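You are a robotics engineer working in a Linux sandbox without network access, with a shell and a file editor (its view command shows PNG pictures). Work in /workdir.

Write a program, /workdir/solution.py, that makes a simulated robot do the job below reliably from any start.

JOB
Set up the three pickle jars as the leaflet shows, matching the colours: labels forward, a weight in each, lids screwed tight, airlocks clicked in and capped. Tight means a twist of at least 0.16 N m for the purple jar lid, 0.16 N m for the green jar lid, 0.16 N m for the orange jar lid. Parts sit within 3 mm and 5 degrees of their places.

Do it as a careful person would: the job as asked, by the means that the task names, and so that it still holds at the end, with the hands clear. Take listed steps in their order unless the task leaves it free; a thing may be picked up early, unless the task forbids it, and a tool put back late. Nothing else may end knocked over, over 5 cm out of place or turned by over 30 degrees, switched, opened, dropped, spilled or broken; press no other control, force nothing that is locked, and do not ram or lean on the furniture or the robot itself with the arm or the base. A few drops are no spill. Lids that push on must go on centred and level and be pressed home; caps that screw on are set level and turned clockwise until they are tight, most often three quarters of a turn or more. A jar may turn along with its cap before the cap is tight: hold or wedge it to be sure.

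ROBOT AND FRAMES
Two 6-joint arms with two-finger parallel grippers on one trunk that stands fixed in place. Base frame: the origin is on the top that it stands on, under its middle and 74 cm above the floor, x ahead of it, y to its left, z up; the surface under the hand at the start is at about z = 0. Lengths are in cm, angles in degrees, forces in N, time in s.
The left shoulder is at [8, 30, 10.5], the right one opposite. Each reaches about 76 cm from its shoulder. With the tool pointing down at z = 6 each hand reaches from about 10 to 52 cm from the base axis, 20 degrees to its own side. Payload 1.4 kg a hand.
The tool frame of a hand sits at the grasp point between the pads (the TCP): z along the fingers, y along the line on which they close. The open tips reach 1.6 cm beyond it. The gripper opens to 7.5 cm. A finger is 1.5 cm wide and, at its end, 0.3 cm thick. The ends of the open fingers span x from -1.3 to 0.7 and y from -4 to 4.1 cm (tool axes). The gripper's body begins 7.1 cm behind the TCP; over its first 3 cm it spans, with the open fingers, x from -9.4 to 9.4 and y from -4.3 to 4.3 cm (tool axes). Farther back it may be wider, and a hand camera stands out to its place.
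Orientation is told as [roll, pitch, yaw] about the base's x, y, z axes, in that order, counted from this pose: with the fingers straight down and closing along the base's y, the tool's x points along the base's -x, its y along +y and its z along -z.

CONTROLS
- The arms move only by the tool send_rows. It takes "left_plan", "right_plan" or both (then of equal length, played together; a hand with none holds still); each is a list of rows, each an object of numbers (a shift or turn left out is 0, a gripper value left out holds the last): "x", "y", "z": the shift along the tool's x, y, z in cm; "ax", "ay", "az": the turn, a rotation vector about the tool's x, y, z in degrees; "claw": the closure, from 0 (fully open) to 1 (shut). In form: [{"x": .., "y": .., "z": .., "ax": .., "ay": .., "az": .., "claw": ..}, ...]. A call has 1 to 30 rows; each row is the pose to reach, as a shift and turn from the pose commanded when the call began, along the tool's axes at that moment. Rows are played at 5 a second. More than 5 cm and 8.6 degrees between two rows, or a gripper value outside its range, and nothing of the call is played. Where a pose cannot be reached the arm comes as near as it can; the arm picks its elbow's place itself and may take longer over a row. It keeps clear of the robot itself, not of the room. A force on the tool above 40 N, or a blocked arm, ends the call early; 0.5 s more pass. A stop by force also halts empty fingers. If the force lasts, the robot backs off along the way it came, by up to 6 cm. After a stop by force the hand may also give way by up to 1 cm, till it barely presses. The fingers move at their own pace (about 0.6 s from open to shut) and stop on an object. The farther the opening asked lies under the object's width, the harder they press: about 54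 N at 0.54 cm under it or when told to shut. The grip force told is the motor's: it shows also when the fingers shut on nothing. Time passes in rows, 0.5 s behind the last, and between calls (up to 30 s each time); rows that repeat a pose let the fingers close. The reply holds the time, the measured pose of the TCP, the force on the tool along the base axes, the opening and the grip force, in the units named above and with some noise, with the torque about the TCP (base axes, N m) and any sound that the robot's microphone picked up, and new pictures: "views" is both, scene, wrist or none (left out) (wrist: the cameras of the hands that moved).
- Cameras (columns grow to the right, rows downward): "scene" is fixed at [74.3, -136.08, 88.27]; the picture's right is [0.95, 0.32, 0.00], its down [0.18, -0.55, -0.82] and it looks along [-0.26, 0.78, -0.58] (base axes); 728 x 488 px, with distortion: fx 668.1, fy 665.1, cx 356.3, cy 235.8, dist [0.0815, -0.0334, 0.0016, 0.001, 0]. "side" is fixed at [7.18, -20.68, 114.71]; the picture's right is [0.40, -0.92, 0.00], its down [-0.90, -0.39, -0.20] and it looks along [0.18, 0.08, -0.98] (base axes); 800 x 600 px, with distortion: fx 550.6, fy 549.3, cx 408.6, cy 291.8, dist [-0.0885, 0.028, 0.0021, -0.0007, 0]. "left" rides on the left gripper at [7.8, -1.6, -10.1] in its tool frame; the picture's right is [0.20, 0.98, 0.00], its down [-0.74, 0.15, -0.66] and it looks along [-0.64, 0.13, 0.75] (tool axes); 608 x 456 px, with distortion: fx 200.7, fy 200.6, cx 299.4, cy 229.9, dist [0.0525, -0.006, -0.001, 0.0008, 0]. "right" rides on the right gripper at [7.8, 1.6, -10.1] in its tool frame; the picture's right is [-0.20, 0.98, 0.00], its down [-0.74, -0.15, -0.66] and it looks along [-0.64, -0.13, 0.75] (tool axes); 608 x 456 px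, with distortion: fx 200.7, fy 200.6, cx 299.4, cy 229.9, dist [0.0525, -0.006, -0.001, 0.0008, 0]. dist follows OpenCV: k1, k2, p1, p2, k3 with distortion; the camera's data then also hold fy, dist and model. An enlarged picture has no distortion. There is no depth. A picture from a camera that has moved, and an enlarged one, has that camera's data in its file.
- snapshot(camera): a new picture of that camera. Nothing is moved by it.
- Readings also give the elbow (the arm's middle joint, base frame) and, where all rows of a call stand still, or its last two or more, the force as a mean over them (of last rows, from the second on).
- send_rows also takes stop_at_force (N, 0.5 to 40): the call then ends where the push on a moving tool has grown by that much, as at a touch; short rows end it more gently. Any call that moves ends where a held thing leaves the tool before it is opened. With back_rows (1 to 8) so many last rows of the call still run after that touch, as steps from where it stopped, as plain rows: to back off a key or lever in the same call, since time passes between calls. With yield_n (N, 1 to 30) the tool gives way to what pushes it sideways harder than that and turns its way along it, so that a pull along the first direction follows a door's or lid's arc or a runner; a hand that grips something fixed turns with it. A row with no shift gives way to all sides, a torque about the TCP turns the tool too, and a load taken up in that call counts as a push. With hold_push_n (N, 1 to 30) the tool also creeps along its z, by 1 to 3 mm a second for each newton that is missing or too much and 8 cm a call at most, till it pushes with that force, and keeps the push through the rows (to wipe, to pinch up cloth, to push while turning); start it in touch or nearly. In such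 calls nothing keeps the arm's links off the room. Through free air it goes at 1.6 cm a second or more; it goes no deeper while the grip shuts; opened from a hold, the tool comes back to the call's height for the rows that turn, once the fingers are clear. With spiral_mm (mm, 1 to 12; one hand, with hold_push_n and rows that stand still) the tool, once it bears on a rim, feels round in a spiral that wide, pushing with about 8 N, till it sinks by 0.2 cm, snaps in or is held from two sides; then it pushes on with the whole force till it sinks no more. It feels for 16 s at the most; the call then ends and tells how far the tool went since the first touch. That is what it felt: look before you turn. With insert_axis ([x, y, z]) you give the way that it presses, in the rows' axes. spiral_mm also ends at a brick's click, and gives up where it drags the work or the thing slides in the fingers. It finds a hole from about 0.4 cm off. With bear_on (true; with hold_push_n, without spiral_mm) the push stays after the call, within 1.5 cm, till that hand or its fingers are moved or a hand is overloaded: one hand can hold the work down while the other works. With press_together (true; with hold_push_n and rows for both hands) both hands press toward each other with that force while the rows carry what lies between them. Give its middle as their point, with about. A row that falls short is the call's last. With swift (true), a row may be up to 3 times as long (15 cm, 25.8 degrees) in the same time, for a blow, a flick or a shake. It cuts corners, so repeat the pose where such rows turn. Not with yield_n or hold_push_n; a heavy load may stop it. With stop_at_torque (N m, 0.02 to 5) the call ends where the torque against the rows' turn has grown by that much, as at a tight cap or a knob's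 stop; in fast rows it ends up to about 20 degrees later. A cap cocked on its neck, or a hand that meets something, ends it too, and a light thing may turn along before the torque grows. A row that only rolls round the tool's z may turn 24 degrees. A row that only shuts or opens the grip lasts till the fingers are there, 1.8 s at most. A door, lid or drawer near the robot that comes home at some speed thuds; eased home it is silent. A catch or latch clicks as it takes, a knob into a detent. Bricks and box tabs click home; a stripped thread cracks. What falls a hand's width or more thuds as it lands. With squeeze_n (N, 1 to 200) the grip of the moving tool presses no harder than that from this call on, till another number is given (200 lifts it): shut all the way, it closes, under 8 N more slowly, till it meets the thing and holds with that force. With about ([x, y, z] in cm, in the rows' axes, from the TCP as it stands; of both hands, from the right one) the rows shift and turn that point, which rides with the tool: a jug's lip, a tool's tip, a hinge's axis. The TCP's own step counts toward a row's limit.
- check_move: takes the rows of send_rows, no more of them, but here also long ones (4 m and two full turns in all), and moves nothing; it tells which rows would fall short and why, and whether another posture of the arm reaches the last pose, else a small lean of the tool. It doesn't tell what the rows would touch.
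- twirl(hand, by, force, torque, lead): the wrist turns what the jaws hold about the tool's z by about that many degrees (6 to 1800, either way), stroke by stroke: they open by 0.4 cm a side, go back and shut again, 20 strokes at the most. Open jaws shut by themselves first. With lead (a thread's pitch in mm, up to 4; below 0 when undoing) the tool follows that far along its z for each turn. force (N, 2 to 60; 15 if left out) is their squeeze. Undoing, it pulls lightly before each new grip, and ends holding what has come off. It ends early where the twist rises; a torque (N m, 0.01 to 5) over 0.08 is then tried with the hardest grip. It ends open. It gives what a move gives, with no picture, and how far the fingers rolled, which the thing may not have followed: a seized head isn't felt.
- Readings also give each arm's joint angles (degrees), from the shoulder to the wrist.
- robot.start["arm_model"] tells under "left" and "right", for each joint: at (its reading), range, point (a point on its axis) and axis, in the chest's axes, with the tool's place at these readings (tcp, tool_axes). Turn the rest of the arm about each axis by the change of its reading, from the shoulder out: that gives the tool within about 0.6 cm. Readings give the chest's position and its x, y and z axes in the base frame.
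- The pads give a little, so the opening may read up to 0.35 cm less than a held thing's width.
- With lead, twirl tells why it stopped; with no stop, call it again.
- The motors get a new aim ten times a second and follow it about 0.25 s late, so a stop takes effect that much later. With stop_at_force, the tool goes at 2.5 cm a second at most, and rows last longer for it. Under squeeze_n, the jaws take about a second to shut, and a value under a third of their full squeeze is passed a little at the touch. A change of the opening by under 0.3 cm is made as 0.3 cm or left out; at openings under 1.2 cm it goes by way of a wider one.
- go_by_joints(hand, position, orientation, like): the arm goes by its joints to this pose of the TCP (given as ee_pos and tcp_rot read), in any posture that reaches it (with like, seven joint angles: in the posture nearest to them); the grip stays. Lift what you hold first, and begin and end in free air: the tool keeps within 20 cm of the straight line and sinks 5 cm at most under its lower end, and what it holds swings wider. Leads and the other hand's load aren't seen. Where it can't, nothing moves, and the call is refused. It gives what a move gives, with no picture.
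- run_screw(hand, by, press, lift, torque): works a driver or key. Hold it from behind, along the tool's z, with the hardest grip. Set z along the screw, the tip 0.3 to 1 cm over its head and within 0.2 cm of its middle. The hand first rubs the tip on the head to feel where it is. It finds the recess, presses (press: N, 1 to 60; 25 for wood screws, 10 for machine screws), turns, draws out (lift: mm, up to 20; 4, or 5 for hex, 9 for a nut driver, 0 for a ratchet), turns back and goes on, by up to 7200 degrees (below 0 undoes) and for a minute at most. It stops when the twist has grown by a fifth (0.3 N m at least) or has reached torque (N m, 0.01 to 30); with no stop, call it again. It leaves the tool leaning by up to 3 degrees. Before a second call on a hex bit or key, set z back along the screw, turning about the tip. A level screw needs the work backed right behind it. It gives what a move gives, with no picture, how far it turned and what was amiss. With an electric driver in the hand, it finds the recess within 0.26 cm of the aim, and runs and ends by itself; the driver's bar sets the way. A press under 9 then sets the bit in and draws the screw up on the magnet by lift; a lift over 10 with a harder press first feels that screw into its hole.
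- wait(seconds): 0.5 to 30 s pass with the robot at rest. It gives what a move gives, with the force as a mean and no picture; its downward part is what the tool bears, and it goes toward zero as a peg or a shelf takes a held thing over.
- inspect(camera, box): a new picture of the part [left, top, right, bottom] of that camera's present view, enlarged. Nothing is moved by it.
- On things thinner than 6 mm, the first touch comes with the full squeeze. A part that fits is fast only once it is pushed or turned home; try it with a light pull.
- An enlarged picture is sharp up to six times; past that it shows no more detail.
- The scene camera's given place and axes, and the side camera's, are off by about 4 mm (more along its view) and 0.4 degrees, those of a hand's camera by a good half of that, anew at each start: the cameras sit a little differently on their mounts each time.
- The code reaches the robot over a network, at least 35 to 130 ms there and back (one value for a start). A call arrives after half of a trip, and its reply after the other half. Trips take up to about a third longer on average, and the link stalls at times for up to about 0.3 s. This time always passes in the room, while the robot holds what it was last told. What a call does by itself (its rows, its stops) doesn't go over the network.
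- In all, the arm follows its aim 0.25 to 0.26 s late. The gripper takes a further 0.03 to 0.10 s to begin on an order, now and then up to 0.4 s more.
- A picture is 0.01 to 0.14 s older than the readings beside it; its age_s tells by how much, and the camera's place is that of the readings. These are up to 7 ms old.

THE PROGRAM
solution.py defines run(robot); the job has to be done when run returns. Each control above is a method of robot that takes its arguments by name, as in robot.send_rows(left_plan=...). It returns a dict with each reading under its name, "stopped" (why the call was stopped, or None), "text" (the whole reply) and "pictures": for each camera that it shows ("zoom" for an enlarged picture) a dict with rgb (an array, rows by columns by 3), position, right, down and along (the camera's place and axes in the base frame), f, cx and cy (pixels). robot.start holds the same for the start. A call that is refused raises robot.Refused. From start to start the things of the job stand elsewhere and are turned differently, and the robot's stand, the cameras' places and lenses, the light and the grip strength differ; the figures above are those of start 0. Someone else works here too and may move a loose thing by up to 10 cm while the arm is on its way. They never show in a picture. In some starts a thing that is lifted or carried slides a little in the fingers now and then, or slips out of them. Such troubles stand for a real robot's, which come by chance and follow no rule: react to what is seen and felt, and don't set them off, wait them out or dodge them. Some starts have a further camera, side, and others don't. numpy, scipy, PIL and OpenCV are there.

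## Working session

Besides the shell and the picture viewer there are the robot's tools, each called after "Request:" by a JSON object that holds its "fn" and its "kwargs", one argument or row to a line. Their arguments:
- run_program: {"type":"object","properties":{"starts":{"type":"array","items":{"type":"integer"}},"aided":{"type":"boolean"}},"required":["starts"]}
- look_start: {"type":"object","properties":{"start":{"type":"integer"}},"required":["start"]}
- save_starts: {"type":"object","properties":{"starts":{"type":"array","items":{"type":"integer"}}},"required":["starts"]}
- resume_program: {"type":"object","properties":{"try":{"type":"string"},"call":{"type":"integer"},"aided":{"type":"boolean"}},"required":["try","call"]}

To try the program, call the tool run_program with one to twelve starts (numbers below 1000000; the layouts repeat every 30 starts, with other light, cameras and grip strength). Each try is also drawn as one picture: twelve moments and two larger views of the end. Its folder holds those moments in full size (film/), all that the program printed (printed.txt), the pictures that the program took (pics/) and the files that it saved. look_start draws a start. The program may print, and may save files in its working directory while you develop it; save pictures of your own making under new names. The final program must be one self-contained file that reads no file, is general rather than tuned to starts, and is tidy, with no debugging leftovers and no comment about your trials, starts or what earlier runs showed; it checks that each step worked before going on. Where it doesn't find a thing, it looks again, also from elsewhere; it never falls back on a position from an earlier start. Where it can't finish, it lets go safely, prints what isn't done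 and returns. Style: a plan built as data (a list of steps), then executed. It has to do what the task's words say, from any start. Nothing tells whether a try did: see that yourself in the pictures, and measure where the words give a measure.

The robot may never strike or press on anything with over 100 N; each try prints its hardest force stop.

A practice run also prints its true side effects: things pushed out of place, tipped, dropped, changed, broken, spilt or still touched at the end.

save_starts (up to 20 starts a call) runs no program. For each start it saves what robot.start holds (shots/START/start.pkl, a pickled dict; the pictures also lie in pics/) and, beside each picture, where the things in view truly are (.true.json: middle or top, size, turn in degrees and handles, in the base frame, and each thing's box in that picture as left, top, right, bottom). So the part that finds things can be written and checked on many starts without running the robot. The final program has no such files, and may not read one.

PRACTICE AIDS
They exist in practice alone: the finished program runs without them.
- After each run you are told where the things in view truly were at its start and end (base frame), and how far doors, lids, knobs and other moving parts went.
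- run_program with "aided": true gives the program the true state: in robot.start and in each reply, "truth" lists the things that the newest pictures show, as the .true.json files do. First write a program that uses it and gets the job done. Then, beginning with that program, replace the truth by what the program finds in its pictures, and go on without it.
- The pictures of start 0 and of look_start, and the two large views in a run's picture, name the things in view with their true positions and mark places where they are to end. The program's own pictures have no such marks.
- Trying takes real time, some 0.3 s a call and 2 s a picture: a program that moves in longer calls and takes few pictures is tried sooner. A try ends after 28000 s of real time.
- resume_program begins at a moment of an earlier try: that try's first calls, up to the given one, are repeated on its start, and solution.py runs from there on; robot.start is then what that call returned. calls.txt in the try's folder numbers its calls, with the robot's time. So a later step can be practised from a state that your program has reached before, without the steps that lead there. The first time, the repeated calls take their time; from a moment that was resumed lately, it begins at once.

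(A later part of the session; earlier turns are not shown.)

Request:
{"fn": "run_program", "kwargs": {
  "starts": [0,11,14,19,20,16],
  "aided": true
}}

```text
start 0: the program ran to its end; ended at 1230 s after 1285 calls; force stops 0; side effects: pj stand was pushed out of place; picture: runs/029_start0/film.png
truly, at the start (base frame, cm): jar of cabbage middle [8.0, 10.7, 4.7], turned 140.0 degrees; pickle weight middle [53.6, -46.8, 1.2], turned 169.0 degrees; airlock cap middle [63.4, -26.2, 0.8], turned 118.0 degrees; jar of beans middle [15.3, -13.6, 4.7], turned 51.0 degrees; pickle weight middle [38.0, -55.8, 1.2], turned -143.0 degrees; airlock cap middle [41.7, -39.0, 0.8], turned -31.0 degrees; jar of carrots middle [27.1, -27.2, 4.7], turned -179.0 degrees; pickle weight middle [63.5, -63.9, 1.2], turned 16.0 degrees; airlock cap middle [32.8, -49.0, 0.8], turned 42.0 degrees; purple jar lid middle [39.6, -5.2, 1.2], turned -95.0 degrees; purple airlock middle [70.7, -60.4, 1.5], turned -75.0 degrees; green jar lid middle [7.3, -6.1, 1.2], turned -118.0 degrees; green airlock middle [53.1, -20.4, 1.5], turned -85.0 degrees; orange jar lid middle [26.4, -3.7, 1.2], turned -146.0 degrees; orange airlock middle [76.5, -48.5, 1.5], turned -142.0 degrees; leaflet middle [67.4, -5.4, 13.3], turned -55.0 degrees
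truly, at the end (base frame, cm): jar of cabbage middle [8.0, 10.7, 4.7], turned 140.0 degrees; pickle weight middle [53.6, -46.8, 1.2], turned 169.0 degrees; airlock cap middle [63.4, -26.2, 0.8], turned 118.0 degrees; jar of beans middle [15.3, -13.6, 4.7], turned 51.0 degrees; pickle weight middle [38.0, -55.9, 1.2], turned -143.0 degrees; airlock cap middle [41.7, -39.0, 0.8], turned -31.0 degrees; jar of carrots middle [27.1, -27.2, 4.7], turned -179.0 degrees; pickle weight middle [60.3, -61.8, 1.2], turned 16.0 degrees; airlock cap middle [32.3, -47.9, 0.8], turned 51.0 degrees; purple jar lid middle [39.6, -5.2, 1.2], turned -95.0 degrees; purple airlock middle [44.1, -47.9, 1.5], turned -29.0 degrees; green jar lid middle [7.3, -6.1, 1.2], turned -118.0 degrees; green airlock middle [53.1, -20.4, 1.5], turned -85.0 degrees; orange jar lid middle [26.4, -3.7, 1.2], turned -146.0 degrees; orange airlock middle [73.2, -49.9, 1.5], turned 129.0 degrees; airlock stand middle [37.0, -49.4, 2.1], turned -45.0 degrees
Stopped, because the cap is no longer where it was. Not done:
- bring the parts within reach
- put the airlock stand back
- stand the orange jar in its pocket, label forward
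- stand the green jar in its pocket, label forward
- stand the purple jar in its pocket, label forward
- put a weight in the orange jar
- put a weight in the green jar
- put a weight in the purple jar
- screw the orange lid on
- screw the green lid on
- screw the purple lid on
- click the orange airlock in
- click the green airlock in
- click the purple airlock in
- cap the orange airlock
- cap the green airlock
- cap the purple airlock
- see that the airlock stand is at its place
- take the hands away
The job is not finished.
calls | 1285 | t | 1230.3 | cpu 449 | MB | 485 | 107: the purple airlock is no longer where it was | 199: the orange airlock is no longer where it was | 261: the cap is no longer where it was | 691: BAD cap 27.6 | 694: the cap is no longer where it was | 1208: BAD cap 27.2 | 1211: the cap is no longer where it was | 1240: BAD cap 27.0 | 1243: the cap is no longer where it was | 1272: BAD cap 26.9 | 1275: the cap is no longer where it was

start 11: the program ran to its end; ended at 1838 s after 1146 calls; force stops 1, the hardest at 62 N; side effects: none; picture: runs/029_start11/film.png
truly, at the start (base frame, cm): jar of cabbage middle [55.1, 6.1, 4.7], turned -69.0 degrees; pickle weight middle [1.2, 9.9, 1.2], turned 118.0 degrees; airlock cap middle [42.5, -16.1, 0.8], turned -87.0 degrees; jar of beans middle [35.9, 17.0, 4.7], turned 142.0 degrees; pickle weight middle [16.8, -14.8, 1.2], turned 14.0 degrees; airlock cap middle [34.2, 8.7, 0.8], turned 44.0 degrees; jar of carrots middle [55.1, 19.1, 4.7], turned 82.0 degrees; pickle weight middle [5.0, -13.9, 1.2], turned -179.0 degrees; airlock cap middle [15.1, 26.5, 0.8], turned -118.0 degrees; purple jar lid middle [51.6, -14.8, 1.2], turned 153.0 degrees; purple airlock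 middle [16.6, 11.1, 1.5], turned 127.0 degrees; green jar lid middle [70.5, -5.4, 1.2], turned 63.0 degrees; green airlock middle [29.6, -16.7, 1.5], turned 116.0 degrees; orange jar lid middle [72.6, 6.9, 1.2], turned -36.0 degrees; orange airlock middle [25.5, 16.8, 1.5], turned 62.0 degrees; leaflet middle [53.3, -37.3, 13.3], turned 174.0 degrees
truly, at the end (base frame, cm): jar of cabbage middle [55.0, -2.0, 5.5], turned -179.0 degrees; pickle weight middle [35.0, -2.1, 8.4], turned 92.0 degrees; airlock cap middle [44.9, -1.9, 16.5], turned -77.0 degrees; jar of beans middle [44.9, -1.9, 5.5], turned -180.0 degrees; pickle weight middle [55.2, -2.2, 8.4], turned 55.0 degrees; airlock cap middle [55.0, -2.0, 16.5], turned 51.0 degrees; jar of carrots middle [35.1, -2.0, 5.5], turned 179.0 degrees; pickle weight middle [44.9, -2.1, 8.4], turned 41.0 degrees; airlock cap middle [35.1, -1.9, 16.5], turned 161.0 degrees; purple jar lid middle [55.0, -2.0, 10.0], turned 164.0 degrees; purple airlock middle [55.0, -2.0, 13.7], turned 180.0 degrees; green jar lid middle [44.9, -1.9, 10.0], turned 79.0 degrees; green airlock middle [44.9, -1.9, 13.7], turned -146.0 degrees; orange jar lid middle [35.1, -2.0, 10.0], turned -166.0 degrees; orange airlock middle [35.1, -2.0, 13.7], turned 137.0 degrees; leaflet middle [53.3, -37.3, 13.3], turned 174.0 degrees
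The three jars are set up.
calls | 1146 | t | 1838.3 | cpu 257 | MB | 491 | 790: the purple airlock is no longer where it was

start 14: the program ran to its end; ended at 1244 s after 803 calls; force stops 0; side effects: none; picture: runs/029_start14/film.png
truly, at the start (base frame, cm): jar of cabbage middle [58.3, 25.4, 4.7], turned -58.0 degrees; pickle weight middle [43.5, -9.3, 1.2], turned -179.0 degrees; airlock cap middle [42.3, -20.1, 0.8], turned 168.0 degrees; jar of beans middle [39.5, 15.5, 4.7], turned -3.0 degrees; pickle weight middle [19.1, -39.6, 1.2], turned -83.0 degrees; airlock cap middle [13.5, -56.5, 0.8], turned -131.0 degrees; jar of carrots middle [21.4, -17.5, 4.7], turned 123.0 degrees; pickle weight middle [26.3, -37.7, 1.2], turned -75.0 degrees; airlock cap middle [25.1, -55.3, 0.8], turned 33.0 degrees; purple jar lid middle [47.8, -1.5, 1.2], turned -140.0 degrees; purple airlock middle [25.4, -47.0, 1.5], turned 2.0 degrees; green jar lid middle [32.2, 33.2, 1.2], turned 82.0 degrees; green airlock middle [35.6, -31.6, 1.5], turned 80.0 degrees; orange jar lid middle [38.8, 5.5, 1.2], turned -2.0 degrees; orange airlock middle [45.2, -41.3, 1.5], turned -30.0 degrees; airlock stand middle [37.5, -45.5, 0.9], turned -90.0 degrees
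truly, at the end (base frame, cm): jar of cabbage middle [32.0, -5.0, 5.5], turned -90.0 degrees; pickle weight middle [32.2, -15.2, 8.4], turned 141.0 degrees; airlock cap middle [32.0, -25.0, 16.5], turned 107.0 degrees; jar of beans middle [32.0, -14.9, 5.5], turned -90.0 degrees; pickle weight middle [32.3, -24.9, 8.4], turned -104.0 degrees; airlock cap middle [32.0, -14.9, 16.5], turned -32.0 degrees; jar of carrots middle [32.1, -25.0, 5.5], turned -90.0 degrees; airlock cap middle [32.0, -5.0, 16.5], turned 123.0 degrees; purple jar lid middle [32.0, -5.0, 10.0], turned -140.0 degrees; purple airlock middle [32.0, -5.0, 13.7], turned -110.0 degrees; green jar lid middle [32.0, -14.9, 10.0], turned 11.0 degrees; green airlock middle [32.0, -14.9, 13.7], turned -142.0 degrees; orange jar lid middle [32.1, -25.0, 10.0], turned -22.0 degrees; orange airlock middle [32.1, -25.0, 13.7], turned -89.0 degrees; airlock stand middle [37.5, -45.5, 0.9], turned -90.0 degrees
The three jars are set up.
calls | 803 | t | 1244.3 | cpu 187 | MB | 478

start 19: the program ran to its end; ended at 1877 s after 1700 calls; force stops 0; side effects: none; picture: runs/029_start19/film.png
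truly, at the start (base frame, cm): jar of cabbage middle [27.6, 12.2, 4.7], turned -156.0 degrees; pickle weight middle [34.0, -46.0, 1.2], turned -119.0 degrees; airlock cap middle [28.2, -22.5, 0.8], turned -136.0 degrees; jar of beans middle [41.3, 4.0, 4.7], turned 171.0 degrees; pickle weight middle [49.9, -37.9, 1.2], turned 172.0 degrees; airlock cap middle [40.1, -51.1, 0.8], turned 60.0 degrees; jar of carrots middle [24.3, -14.6, 4.7], turned -74.0 degrees; pickle weight middle [55.7, -44.9, 1.2], turned -132.0 degrees; airlock cap middle [50.0, -49.0, 0.8], turned -172.0 degrees; purple jar lid middle [16.9, 6.1, 1.2], turned -60.0 degrees; purple airlock middle [38.4, -24.6, 1.5], turned 115.0 degrees; green jar lid middle [14.7, -9.4, 1.2], turned 115.0 degrees; green airlock middle [39.5, -4.6, 1.5], turned -49.0 degrees; orange jar lid middle [6.7, 14.3, 1.2], turned 114.0 degrees; orange airlock middle [40.8, -15.9, 4.2], turned -24.0 degrees; leaflet middle [49.9, 22.9, 13.3], turned -44.0 degrees
truly, at the end (base frame, cm): jar of cabbage middle [24.7, -3.6, 5.2], turned 135.0 degrees; pickle weight middle [34.7, 2.3, 1.2], turned -149.0 degrees; airlock cap middle [28.2, -22.5, 0.8], turned -136.0 degrees; jar of beans middle [33.2, -9.2, 5.5], turned -45.0 degrees; pickle weight middle [34.9, 8.8, 1.2], turned -75.0 degrees; airlock cap middle [40.1, -51.1, 0.8], turned 60.0 degrees; jar of carrots middle [40.2, -16.3, 5.5], turned -45.0 degrees; pickle weight middle [40.1, -16.3, 8.4], turned -97.0 degrees; airlock cap middle [50.0, -49.0, 0.8], turned -172.0 degrees; purple jar lid middle [16.9, 6.1, 1.2], turned -60.0 degrees; purple airlock middle [27.9, -39.3, 1.5], turned -31.0 degrees; green jar lid middle [14.7, -9.4, 1.2], turned 115.0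 degrees; green airlock middle [39.5, -4.6, 1.5], turned -49.0 degrees; orange jar lid middle [6.7, 14.3, 1.2], turned 114.0 degrees; orange airlock middle [16.5, -36.1, 1.5], turned 179.0 degrees; leaflet middle [49.9, 22.9, 13.3], turned -44.0 degrees
CAPPED
calls | 1700 | t | 1873.0 | cpu 603 | MB | 476 | 254: the purple jar has slipped out of the fingers | 268: BAD purple jar 2.1 | 510: the weight is no longer where it was | 557: BAD purple jar 2.3 | 597: the weight is no longer where it was | 828: BAD purple jar 2.3 | 835: the weight is no longer where it was | 1435: BAD purple jar 2.3 | 1435: BAD weight 34.4 | 1440: the weight is no longer where it was | 1527: BAD purple jar 2.3 | 1527: BAD weight 34.4 | 1527: BAD weight 10.2 | 1531: the weight is no longer where it was

start 20: the program ran to its end; ended at 1490 s after 980 calls; force stops 0; side effects: none; picture: runs/029_start20/film.png
truly, at the start (base frame, cm): jar of cabbage middle [18.5, -2.8, 4.7], turned 98.0 degrees; pickle weight middle [30.5, -30.7, 1.2], turned -124.0 degrees; airlock cap middle [81.3, -30.2, 0.8], turned -76.0 degrees; jar of beans middle [29.8, 26.2, 4.7], turned 149.0 degrees; pickle weight middle [30.2, -18.1, 1.2], turned -178.0 degrees; airlock cap middle [57.6, -39.9, 0.8], turned 152.0 degrees; jar of carrots middle [42.2, -31.9, 4.7], turned -61.0 degrees; pickle weight middle [33.7, -45.7, 1.2], turned 60.0 degrees; airlock cap middle [64.9, -20.9, 0.8], turned -179.0 degrees; purple jar lid middle [24.7, 15.0, 1.2], turned -179.0 degrees; purple airlock middle [55.3, -28.9, 1.5], turned -17.0 degrees; green jar lid middle [20.7, -20.3, 1.2], turned 75.0 degrees; green airlock middle [56.9, -58.8, 1.5], turned 21.0 degrees; orange jar lid middle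 [38.9, 3.3, 1.2], turned 48.0 degrees; orange airlock middle [47.9, -47.4, 1.5], turned -134.0 degrees; airlock stand middle [65.8, -33.9, 0.9], turned -45.0 degrees
truly, at the end (base frame, cm): jar of cabbage middle [33.3, -9.2, 5.5], turned -45.0 degrees; pickle weight middle [40.3, -16.4, 8.4], turned -99.0 degrees; airlock cap middle [47.3, -23.3, 16.5], turned -76.0 degrees; jar of beans middle [40.3, -16.2, 5.5], turned -44.0 degrees; pickle weight middle [33.1, -9.1, 8.4], turned 157.0 degrees; airlock cap middle [40.3, -16.3, 16.5], turned -171.0 degrees; jar of carrots middle [47.4, -23.3, 5.5], turned -45.0 degrees; pickle weight middle [47.2, -23.5, 8.4], turned 95.0 degrees; airlock cap middle [33.2, -9.2, 16.5], turned -134.0 degrees; purple jar lid middle [33.3, -9.2, 10.0], turned 147.0 degrees; purple airlock middle [33.3, -9.2, 13.7], turned -93.0 degrees; green jar lid middle [40.3, -16.2, 10.0], turned 100.0 degrees; green airlock middle [40.3, -16.2, 13.7], turned 69.0 degrees; orange jar lid middle [47.4, -23.3, 10.0], turned 22.0 degrees; orange airlock middle [47.4, -23.3, 13.7], turned -168.0 degrees; airlock stand middle [65.7, -34.0, 0.9], turned -45.0 degrees
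The three jars are set up.
calls | 980 | t | 1489.4 | cpu 247 | MB | 486 | 914: the cap does not sit right

start 16: the program ran to its end; ended at 1369 s after 934 calls; force stops 0; side effects: none; picture: runs/029_start16/film.png
truly, at the start (base frame, cm): jar of cabbage middle [13.2, 5.0, 4.7], turned 95.0 degrees; pickle weight middle [80.7, -26.8, 1.2], turned 84.0 degrees; airlock cap middle [32.2, -37.4, 0.8], turned -7.0 degrees; jar of beans middle [35.6, 18.1, 4.7], turned -48.0 degrees; pickle weight middle [49.0, -51.3, 1.2], turned 14.0 degrees; airlock cap middle [66.3, -24.9, 0.8], turned -132.0 degrees; jar of carrots middle [47.8, -11.6, 4.7], turned 141.0 degrees; pickle weight middle [64.6, -61.1, 1.2], turned 158.0 degrees; airlock cap middle [41.6, -42.1, 0.8], turned 155.0 degrees; purple jar lid middle [21.3, -34.6, 1.2], turned 74.0 degrees; purple airlock middle [55.3, -36.1, 1.5], turned -36.0 degrees; green jar lid middle [22.9, -19.1, 1.2], turned 119.0 degrees; green airlock middle [58.8, -50.3, 1.5], turned -55.0 degrees; orange jar lid middle [29.5, 6.4, 1.2], turned 48.0 degrees; orange airlock middle [58.0, -39.7, 1.9], turned -130.0 degrees; leaflet middle [62.0, 5.1, 13.3], turned -51.0 degrees
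truly, at the end (base frame, cm): jar of cabbage middle [33.2, -16.3, 5.5], turned -45.0 degrees; pickle weight middle [47.1, -30.3, 8.4], turned 92.0 degrees; airlock cap middle [47.4, -30.4, 16.5], turned 8.0 degrees; jar of beans middle [40.3, -23.3, 5.5], turned -44.0 degrees; pickle weight middle [40.0, -23.3, 8.4], turned 52.0 degrees; airlock cap middle [33.3, -16.3, 16.5], turned -116.0 degrees; jar of carrots middle [47.4, -30.4, 5.5], turned -44.0 degrees; airlock cap middle [40.2, -23.3, 16.5], turned -169.0 degrees; purple jar lid middle [33.2, -16.3, 10.0], turned 70.0 degrees; purple airlock middle [33.2, -16.3, 13.7], turned 39.0 degrees; green jar lid middle [40.3, -23.3, 10.0], turned 115.0 degrees; green airlock middle [40.3, -23.3, 13.7], turned -156.0 degrees; orange jar lid middle [47.4, -30.4, 10.0], turned -6.0 degrees; orange airlock middle [47.4, -30.4, 13.7], turned -126.0 degrees; airlock stand middle [66.1, -40.7, 0.9], turned -42.0 degrees
The three jars are set up.
calls | 934 | t | 1369.0 | cpu 194 | MB | 485 | 78: the purple airlock is no longer where it was
```

```bash
cd /workdir
cat src/d_vision.py src/e_finding.py
```

```text
# ---------------------------------------------------------------- measuring in pictures

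# Each colour's hues (where they begin, are sure, and end) and the saturation at which it is sure.
HUES = {'purple': ((270, 288, 342, 356), 0.42), 'green': ((48, 62, 132, 150), 0.42),
        'orange': ((12, 20, 31, 38), 0.5), 'wood': ((24, 32, 48, 58), 0.33)}
ON_TOP = ('top', 'dark', 'bright', 'hollow')  # the looks of pieces that show from above only


def saturation(rgb):
    return np.ptp(rgb, axis=-1) / (rgb.max(-1) + 12)


def tint(rgb, colour, faint=False):
    """How surely (0 to 1) the pixels have this colour, which is faint behind glass."""
    hues, sure = HUES[colour]
    hue = cv2.cvtColor(np.float32(rgb), cv2.COLOR_RGB2HSV)[..., 0] if rgb.size else rgb[..., 0]
    strength = np.interp(saturation(rgb), (0.04, 0.16, sure), (0, 0.7, 1)) if faint else ramp(saturation(rgb), 0.14, sure)
    return np.float32(np.interp(hue, hues, (0, 1, 1, 0)) * strength)


def edge_likeness(look, colour, inner, outer):
    """How well (0 to 1) the colours inside and outside an edge suit a piece with this look."""
    light = (inner.sum(-1) + 20) / (outer.sum(-1) + 20)
    if look in ('paint', 'pickles', 'wood'):
        colour = 'wood' if look == 'wood' else colour
        return ramp(tint(inner, colour) - tint(outer, colour), 0.12, 0.5)
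    if look in ('plastic', 'thin plastic'):
        as_vivid = ramp(np.ptp(outer, axis=-1) / (np.ptp(inner, axis=-1) + 1), 0.5, 0.85)
        return ramp(tint(inner, colour) - tint(outer, colour) * as_vivid, 0.12, 0.5) * (1 if look == 'plastic' else 0.5)
    if look == 'dark':
        return tint(outer, colour) * ramp(light, 0.87, 0.6)
    if look == 'hollow':
        return 0.5 * tint(outer, 'wood') * ramp(light, 0.92, 0.7)
    if look == 'glass':
        return 0.6 - 0.5 * tint(inner, colour) * ramp(tint(outer, colour), 0.6, 0.2)
    if look == 'label':
        return ramp((inner.min(-1) + 10) / (outer.min(-1) + 10), 1.2, 1.6) * ramp(saturation(outer) - saturation(inner), 0.04, 0.16)
    if look == 'top':
        return tint(inner, colour) * ramp(light, 1.05, 1.2)
    if look == 'bright':
        return ramp(saturation(inner), 0.35, 0.2) * ramp(light, 1.02, 1.15)
    return ramp(saturation(inner), 0.5, 0.35)


def camera_pose(picture):
    u, _, v = np.linalg.svd(np.column_stack([picture['right'], picture['down'], picture['along']]))
    pose = frame(picture['position'])
    pose[:3, :3] = u @ v
    return pose


class View:
    """A picture with its camera's pose and lens, and the convex point sets that hide parts of it."""

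    def __init__(self, picture, pose, balance, screens=()):
        self.image = cv2.GaussianBlur(picture['rgb'].astype(np.float32), (0, 0), 0.7) * np.float32(balance)
        self.size = np.array(self.image.shape[1::-1])
        self.focal = np.array([picture['f'], picture.get('fy', picture['f'])])
        self.centre = np.array([picture['cx'], picture['cy']])
        self.lens = picture.get('dist', (0, 0, 0, 0))[:4]
        self.pose = pose
        self.screens = list(screens)

    def depth(self, points):
        return (points - place(self.pose)) @ self.pose[:3, 2]

    def flat(self, points):
        local = to_local(self.pose, points)
        return local[..., :2] / np.maximum(local[..., 2:], 0.05)

    def pixel(self, points):
        x, y = np.moveaxis(self.flat(points), -1, 0)
        k1, k2, p1, p2 = self.lens
        r2 = np.minimum(x * x + y * y, 4)
        scale = 1 + k1 * r2 + k2 * r2 * r2
        bent = [x * scale + 2 * p1 * x * y + p2 * (r2 + 2 * x * x), y * scale + p1 * (r2 + 2 * y * y) + 2 * p2 * x * y]
        return np.stack(bent, -1) * self.focal + self.centre

    def shows(self, pixels, margin=3):
        return ((pixels >= margin) & (pixels <= self.size - 1 - margin)).all(-1)

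    def sample(self, pixels, image=None):
        image = self.image if image is None else image
        where = pixels.astype(np.float32).reshape(len(pixels), -1, 2)
        values = cv2.remap(image, where, None, cv2.INTER_LINEAR, borderMode=cv2.BORDER_REPLICATE)
        return values.reshape(pixels.shape[:-1] + image.shape[2:])

    def hull(self, points):
        """The points that make the outline of a convex set, in order."""
        points = points[self.depth(points) > 0.8]
        if len(points) < 3:
            return points[:0]
        return points[cv2.convexHull(self.flat(points).astype(np.float32), returnPoints=False)[:, 0]]

    def covers(self, hull, points, margin):
        """Which points appear inside an outline, or within a margin (as an angle in radians) of it."""
        if len(hull) < 3:
            return np.zeros(len(points), bool)
        corners = self.flat(hull)
        outward = unit(np.roll(corners, -1, 0) - corners)[:, ::-1] * [1, -1]
        return (self.flat(points) @ outward.T - (corners * outward).sum(1) < margin).all(1)

    def hides(self, points, margin=0.012):
        hidden = np.zeros(len(points), bool)
        for screen in self.screens:
            covered = self.covers(self.hull(screen), points, margin)
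            if covered.any():
                walls = ConvexHull(screen).equations
                outward = walls[(points @ walls[:, :3].T + walls[:, 3]).argmax(1), :3]
                hidden |= covered & ((outward * unit(place(self.pose) - points)).sum(1) < 0.25)
        return hidden


def turned_away(piece, eye):
    """Whether a piece that shows from one side only has its back to the eye."""
    points, look = piece
    middle = points.mean(0)
    if look == 'label':
        return unit(eye - middle) @ unit(middle * [1, 1, 0]) < 0.3
    return look in ON_TOP and eye[2] < points[:, 2].min() + 1


def outline(view, shape, pose):
    """The outline of a shape: its points in sight, their tangents and pieces, and what share of all they are."""
    hulls = [view.hull(apply(pose, points)) for points, _ in shape.pieces]
    spacing = max(0.06, 2.5 * norm(place(pose) - place(view.pose)) / view.focal[0])
    parts, eye = [np.zeros((0, 7))], to_local(pose, place(view.pose))
    for index, hull in enumerate(hulls):
        if len(hull) < 3 or turned_away(shape.pieces[index], eye):
            continue
        sides = np.roll(hull, -1, 0) - hull
        ends = np.cumsum(norm(sides))
        along = np.arange(spacing / 2, ends[-1], spacing * (0.4 if shape.pieces[index][1] == 'label' else 1))
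        side = np.searchsorted(ends, along)
        tangents = unit(sides[side])
        points = hull[side] + sides[side] - tangents * (ends[side] - along)[:, None]
        keep = np.ones(len(points), bool)
        for other, (_, look) in enumerate(shape.pieces):
            if other != index and look == shape.pieces[index][1] and look not in ('hollow', 'label'):
                keep &= ~view.covers(hulls[other], points, -0.001)
        parts.append(np.c_[points, tangents, np.full(len(points), index)][keep])
    edges = np.vstack(parts)
    seen = view.shows(view.pixel(edges[:, :3])) & ~view.hides(edges[:, :3])
    return edges[seen, :3], edges[seen, 3:6], edges[seen, 6], seen.sum() / max(len(seen), 1)


def edges_across(view, thing, pixels, outward, pieces, reach):
    """The offsets and scores of the edges that lie on short lines across an outline."""
    steps = np.arange(-reach - 4, reach + 5)
    lines = pixels[:, None] + steps[:, None] * outward[:, None]
    along = outward[:, None, ::-1] * [1.5, -1.5]
    colours = sum(view.sample(lines + k * along) for k in (-1, 0, 1)) / 3
    slope = norm(colours[:, 2:] - colours[:, :-2]) * 160 / (colours[:, 1:-1].max(-1) + 40)
    before, peak, after = slope[:, 2:-4], slope[:, 3:-3], slope[:, 4:-2]
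    inner, outer = (colours[:, 1:-7] + colours[:, 2:-6]) / 2, (colours[:, 6:-2] + colours[:, 7:-1]) / 2
    sharpness = peak - np.minimum(slope[:, :-6], slope[:, 6:])
    scores = ramp(np.minimum(sharpness, 3 * sharpness - peak), 3, 14) * (peak > before) * (peak >= after)
    scores *= view.shows(lines[:, 4:-4])
    for index, (_, look) in enumerate(thing.shape.pieces):
        own = pieces == index
        scores[own] *= edge_likeness(look, thing.colour, inner[own], outer[own])
    offsets = steps[4:-4] + 0.5 * (before - after) / np.minimum(before - 2 * peak + after, -1e-6)
    return np.where(scores > 0, offsets, 0), scores.astype(float)


def consensus(offsets, scores, slopes, amounts, blur, draws=600):
    """Of many changes that put a few outline points on edges, the one that puts the most of them there."""
    count, reach = slopes.shape[1], offsets.shape[1] // 2
    if not scores.any():
        return -amounts
    drawn = np.random.default_rng(0).choice(scores.size, (draws, count + 1), p=scores.ravel() / scores.sum())
    chosen = slopes[drawn // scores.shape[1]] / blur
    stiffness = np.swapaxes(chosen, 1, 2) @ chosen + np.eye(count)
    pull = np.einsum('dpc,dp->dc', chosen, offsets.ravel()[drawn] / blur) - amounts
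    changes = np.vstack([np.zeros(count), np.linalg.solve(stiffness, pull[..., None])[..., 0]])
    steps = np.arange(-reach, reach + 1)
    support = np.minimum(scores @ np.exp(-0.5 * ((steps[:, None] - steps) / blur) ** 2), 1)
    expected = np.rint(changes @ slopes.T).astype(int)
    found = support[np.arange(len(slopes)), np.clip(expected, -reach, reach) + reach] * (np.abs(expected) <= reach)
    return changes[(found.mean(1) - 0.003 * np.square(amounts + changes).sum(1)).argmax()]


@dataclass
class Fit:
    pose: np.ndarray
    quality: float  # the share of the visible outline that lies on a suitable edge
    in_sight: float  # the share of the outline that is visible
    by_piece: list  # the quality of each piece's outline
    amounts: np.ndarray
    covariance: np.ndarray


def fit(view, thing, start, freedom, reaches=(20, 10, 5, 3)):
    """Move a thing from a start pose until its outline lies on the picture's edges.

    The columns of freedom are the shifts and turns (in the start's axes) that are one standard deviation.
    """
    count = freedom.shape[1]

    def pose_at(amounts):
        step = amounts @ freedom.T
        return start @ frame(step[..., :3], step[..., 3:])

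    amounts, weights, stiffness = np.zeros(count), np.zeros(1), np.eye(count)
    for reach in reaches:
        pose = pose_at(amounts)
        points, tangents, pieces, in_sight = outline(view, thing.shape, pose)
        if len(points) < 12:
            return Fit(start, 0.0, 0.0, [0.0] * len(thing.shape.pieces), np.zeros(count), np.eye(count))
        pixels = view.pixel(points)
        outward = unit(view.pixel(points + 0.01 * tangents) - pixels)[:, ::-1] * [1, -1]
        offsets, scores = edges_across(view, thing, pixels, outward, pieces, reach)
        nudged = apply(pose_at(amounts + 1e-3 * np.eye(count)), to_local(pose, points))
        slopes = ((view.pixel(nudged) - pixels) * outward).sum(-1).T / 1e-3
        change = consensus(offsets, scores, slopes, amounts, max(reach / 9, 1.0))
        for blur in np.repeat(np.geomspace(max(reach / 6, 1.5), max(reach / 12, 0.8), 3), 2):
            misses = offsets - (slopes @ change)[:, None]
            pulls = scores * np.exp(-0.5 * (misses / blur) ** 2)
            total = pulls.sum(1)
            weights = total / (total + 0.05)
            weighted = slopes.T * weights / (4 * blur * blur)
            stiffness = weighted @ slopes + np.eye(count)
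            change += np.linalg.solve(stiffness, weighted @ ((pulls * misses).sum(1) / (total + 1e-9)) - amounts - change)
        amounts = amounts + change
    by_piece = [weights[pieces == index].sum() / max((pieces == index).sum(), 1) for index in range(len(thing.shape.pieces))]
    due = np.array([look != 'label' for _, look in thing.shape.pieces])[pieces.astype(int)]
    return Fit(pose_at(amounts), weights.sum() / max(due.sum(), 12), in_sight, by_piece, amounts, np.linalg.inv(stiffness))


def freedom(pose, about, axes, shifts, turns):
    """Freedom for a fit: spreads of shifts along the given axes, and of turns round them at a point."""
    axes, lever = pose[:3, :3].T @ axes, to_local(pose, about)
    turning = axes * turns
    return np.block([[axes * shifts, np.radians(np.cross(lever, turning.T).T)], [np.zeros((3, 3)), turning]])


class Calibration:
    """A Kalman filter over both arms' errors and the rack's place, fed with pictures of the rack."""

    def __init__(self, mounts):
        self.mounts = mounts
        self.state = np.zeros(2 * len(ERROR_SPREAD) + 3)
        self.covariance = np.diag(np.square(2 * ERROR_SPREAD + [1.5, 1.5, 3.0]))

    def errors(self, hand, state=None):
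        first = len(ERROR_SPREAD) * (hand == 'right')
        return (self.state if state is None else state)[..., first:first + len(ERROR_SPREAD)]

    def shift(self, hand, state=None):
        """What makes up for the errors in the working posture, where the TCP truly is where it reads."""
        posture = np.array([0, 25, 72.5, 82.5, 0, 0])
        return place(forward(hand, posture) - forward(hand, posture + joint_errors(posture, self.errors(hand, state))))

    def tool(self, hand, reading, state=None):
        """Where the tool truly is when it reads so."""
        joints = backward(hand, reading)
        return moved(forward(hand, joints + joint_errors(joints, self.errors(hand, state))), self.shift(hand, state))

    def joints(self, hand, tool, straightest=ELBOW_BEND):
        """The joint readings at which the tool truly is there."""
        joints = backward(hand, moved(tool, -self.shift(hand)), straightest)
        return joints - joint_errors(joints, self.errors(hand))

    def camera(self, hand, reading, state=None):
        errors = self.errors(hand, state)
        return self.tool(hand, reading, state) @ frame(errors[..., 12:15], errors[..., 15:]) @ self.mounts[hand]

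    def rack(self, state=None):
        x, y, yaw = np.moveaxis((self.state if state is None else state)[..., -3:], -1, 0)
        return frame(np.stack([x, y, 0 * x], -1), yaw[..., None] * Z)

    def learn(self, hand, reading, view, rack):
        """Take in a picture. Returns the rack's pose as this arm has to aim at it from here, or None."""
        states = self.state + 1e-3 * np.vstack([np.zeros(len(self.state)), np.eye(len(self.state))])
        seen = np.linalg.inv(self.camera(hand, reading, states)) @ self.rack(states)
        slopes = between(seen[0], seen[1:]).T / 1e-3
        start = view.pose @ seen[0]
        play = freedom(start, place(view.pose), np.eye(3), [0.06] * 3, [0.2] * 3)
        spread = np.linalg.cholesky(slopes @ self.covariance @ slopes.T + play @ play.T)
        pixels = 2.5 * view.focal[0] * math.sqrt(np.square(spread[:3]).sum()) / norm(place(seen[0]))
        found = fit(view, rack, start, spread, search_reaches(pixels))
        if found.quality < 0.45 or found.in_sight < 0.12:
            return None
        gain = self.covariance @ slopes.T @ np.linalg.inv(spread).T
        self.state = self.state + gain @ found.amounts
        self.covariance = self.covariance + gain @ (found.covariance - np.eye(6)) @ gain.T
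        return self.camera(hand, reading) @ np.linalg.inv(view.pose) @ found.pose


def search_reaches(pixels):
    """Ever shorter search lines for a fit whose start may be so many pixels off."""
    return [reach for reach in (48, 32, 20, 20, 10, 10) if reach < 1.6 * pixels] + [6, 4, 3]


# ---------------------------------------------------------------- finding things in pictures

def stances(kind, tilts=None):
    """The poses in which a thing may rest on the table with its middle over the origin."""
    shape = SHAPES[kind]
    poses = []
    for tilt in tilts or (90 if kind == 'airlock' else 0,):
        yaws = np.arange(0, shape.period if tilt % 180 == 0 else 360, 15.0 if kind in PARTS else 5.0)
        pose = spin(Y, -tilt) @ frame(-shape.middle * Z)
        lowest = min(apply(pose, points)[:, 2].min() for points, _ in shape.pieces)
        poses.append(frame(-lowest * Z, np.outer(yaws, Z)) @ pose)
    return np.concatenate(poses)


@functools.cache
def probes(kind):
    """Points inside the part of a thing that has its colour, and points round that part."""
    shape = SHAPES[kind]
    pieces = [points for points, look in shape.pieces if look == shape.pieces[0][1]]
    inner = np.vstack([points - 0.35 * np.clip(points - points.mean(0), -1, 1) for points in pieces])
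    whole = np.vstack(pieces)
    x, y, _ = np.abs(whole).max(0) + 1.0
    if kind == 'leaflet':
        inner = apply(BOARD @ frame([0, 0, 15.2], 90 * X), border(19.5, 13.7))
        outer = apply(BOARD @ frame([0, 0, 15.2], 90 * X), border(23, 17.2))
    elif kind in ('rack', 'stand'):
        outer = border(x, y) + 0.8 * Z
    else:
        outer = rings(*((x * (1.2 if kind == 'jar' else 1), z) for z in np.quantile(whole[:, 2], (0.2, 0.6))))[::3]
    return np.random.default_rng(0).permutation(inner)[:56], outer


def border(half_x, half_y):
    """Points round a level rectangle."""
    along = np.linspace(-1, 1, 10)
    return np.vstack([grid(along, (-1, 1), (0,)), grid((-1, 1), along, (0,))]) * [half_x, half_y, 0]


def likeness(view, thing):
    """A picture of how much the pixels look like the thing; nothing where they are screened."""
    if thing.kind in ('weight', 'cap', 'leaflet'):
        image = 1.5 * np.log(view.image.min(-1) + 20)
    elif (thing.kind, thing.colour) == ('airlock', 'orange'):  # wood in the shade has its hue, but is duller
        image = tint(view.image, thing.colour) * np.ptp(view.image, axis=-1) / 110
    else:
        image = tint(view.image, thing.colour or 'wood', faint=thing.kind == 'airlock')
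    for screen in view.screens:
        hull = view.hull(screen)
        if len(hull) > 2:
            cv2.fillConvexPoly(image, np.clip(view.pixel(hull), -9999, 9999).round().astype(np.int32), np.nan)
    return np.pad(image, 1, constant_values=np.nan)


def contrasts(view, image, kind, poses, step=1):
    """For each pose, by how much more a likeness picture holds inside the thing than round it."""
    def values(points):
        points = apply(poses, points[::step])
        pixels = np.where(view.depth(points)[..., None] > 1, view.pixel(points), -1)
        x, y = np.moveaxis(np.clip(pixels.round() + 1, 0, view.size + 1).astype(int), -1, 0)
        return np.sort(image[y, x], -1)

    def share(values, part):
        return np.take_along_axis(values, (part * np.isfinite(values).sum(-1, keepdims=True)).astype(int), -1)[..., 0]

    inner, outer = map(values, probes(kind))
    inside = np.mean([share(inner, part) for part in (0.05, 0.15, 0.3, 0.5, 0.7)], 0)
    outside = np.mean([share(outer, part) for part in (0.3, 0.45, 0.6, 0.75, 0.85)], 0)
    in_sight = np.isfinite(inner).mean(-1) * np.isfinite(outer).mean(-1)
    return np.nan_to_num((inside - outside) * ramp(in_sight, 0.1, 1) ** 0.4)


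def likely_poses(view, thing, poses, count, apart):
    """Those of the poses that suit the picture best and lie apart."""
    image = likeness(view, thing)
    poses = poses[view.shows(view.pixel(place(poses)), -view.size.max()) & (view.depth(place(poses)) > 1)]
    if len(poses) > 20000:
        poses = poses[np.argsort(-contrasts(view, image, thing.kind, poses, 7))[:10000]]
    scores = contrasts(view, image, thing.kind, poses)
    ends = apply(poses, np.array([[0, 0, 0], [0, 0, 2 * thing.shape.middle], [thing.shape.period / 40, 0, 0]]))
    chosen = []
    while len(chosen) < count and scores.max(initial=0) > 0.08:
        best = scores.argmax()
        chosen.append(poses[best])
        scores[norm(ends - ends[best]).max(1) < apart] = 0
    return chosen


def spread(poses, spots):
    return moved(poses, spots[:, None]).reshape(-1, 4, 4)


def fit_resting(view, thing, pose, doubt):
    """Fit a thing that rests within about doubt of a pose."""
    middle = place(pose @ frame(thing.shape.middle * Z))
    tilt = 2.5 if thing.kind == 'airlock' else 1.5 if thing.pocket else 0.05
    turn = 0.01 if thing.kind in ROUND else (6 if thing.kind in PARTS else 2.5) * doubt
    far = view.depth(middle) > 40
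    leeway = freedom(pose, middle, np.eye(3), [doubt, doubt, 0.05 if far else 0.3], [tilt, tilt, turn])
    return fit(view, thing, pose, leeway, search_reaches(2 * doubt * view.focal[0] / view.depth(middle)))


def best_of(fits):
    return max(filter(None, fits), key=lambda found: found.quality * found.in_sight ** 0.3, default=None)


def locate(view, thing, poses, count, apart):
    """The best fit of a thing that begins at one of the likeliest of these poses, or None."""
    return best_of(fit_resting(view, thing, pose, apart / 2) for pose in likely_poses(view, thing, poses, count, apart))


def slide(hold, later):
    """How far a thing has slid and turned at the pads from one hold to another."""
    change = between(frame(Z), later @ np.linalg.inv(hold) @ frame(Z))
    return norm(change[:3]), norm(change[3:])


def fit_held(view, thing, tool, hold, first_hold):
    """Fit a thing that may have slid and turned between the pads."""
    pads = tool @ frame(Z)

    def fit_from(pose, play, reaches):
        leeway = freedom(pose, place(pads), tool[:3, :3], [0.3 * play, 0.15, 0.3 * play], [0.4, 3.0 * play, 0.4])
        return fit(view, thing, pose, leeway, reaches)

    slides = grid(np.linspace(-1.2, 1.2, 9), (0,), np.linspace(-1.2, 1.2, 9), (0,), np.linspace(-30, 30, 13), (0,))
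    poses = pads @ frame(slides[:, :3], slides[:, 3:]) @ frame(-Z) @ hold
    unmoved = fit_from(tool @ hold, 1, (20, 10, 6, 4))
    starts = [*moved(tool @ first_hold, np.outer((0, -0.7, -2), Z)), *likely_poses(view, thing, poses, 3, 0.4)]
    others = [fit_from(pose, 2, (48, 32, 20, 10, 6, 4)) for pose in starts]

    def merit(found):
        shift, turn = slide(first_hold, np.linalg.inv(tool) @ found.pose)
        return found.quality * ramp(found.in_sight, 0, unmoved.in_sight + 1e-9) + 0.03 * (found is unmoved) - 0.03 * shift - 0.005 * turn

    return max([unmoved, *others], key=merit)


def face_colours(view, pose, xs, y, zs):
    """The colours on a patch of a thing's front face, and how clearly (0 to 1) the view shows them."""
    points = apply(pose, grid(xs, (y,), zs))
    pixels = view.pixel(points)
    seen = view.shows(pixels) & ~view.hides(points) & (view.depth(points) > 1)
    square_on = unit(points.mean(0) - place(view.pose)) @ pose[:3, 1]
    return view.sample(pixels[:, None])[seen], ramp(square_on, 0.2, 0.55) * ramp(seen.mean(), 0.3, 0.9)


def note_labels(view, jar, found):
    """Add what a fit shows to the evidence for each face of a jar: above 0 if it looks labelled, below if not."""
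    evidence = []
    for pose, outlined in zip(found.pose @ FACES, ramp(np.array(found.by_piece[-4:]), 0.3, 0.6)):
        colours, clarity = face_colours(view, pose, np.linspace(-1.5, 1.5, 9), -2.8, np.linspace(3.5, 4.7, 5))
        evidence.append(clarity and clarity * (2 * outlined - (1 - outlined) * ramp(tint(colours, jar.colour).mean(), 0.2, 0.5)))
    jar.labels = np.clip(jar.labels + np.array(evidence), -1, 2)


def rack_labels(view, pose):
    """For the rack's front and back and each pocket along it, how much the label there has each colour."""
    labels = np.zeros((2, 3, 3))
    for side, pocket in itertools.product(range(2), range(3)):
        colours, clarity = face_colours(view, pose @ spin(Z, 180 * side), POCKETS[pocket] + np.linspace(-3, 3, 25), -4.5,
                                        np.linspace(0.6, 1.9, 6))
        labels[side, pocket] = [clarity and clarity * tint(colours, colour).mean() for colour in COLOURS]
    return labels
```

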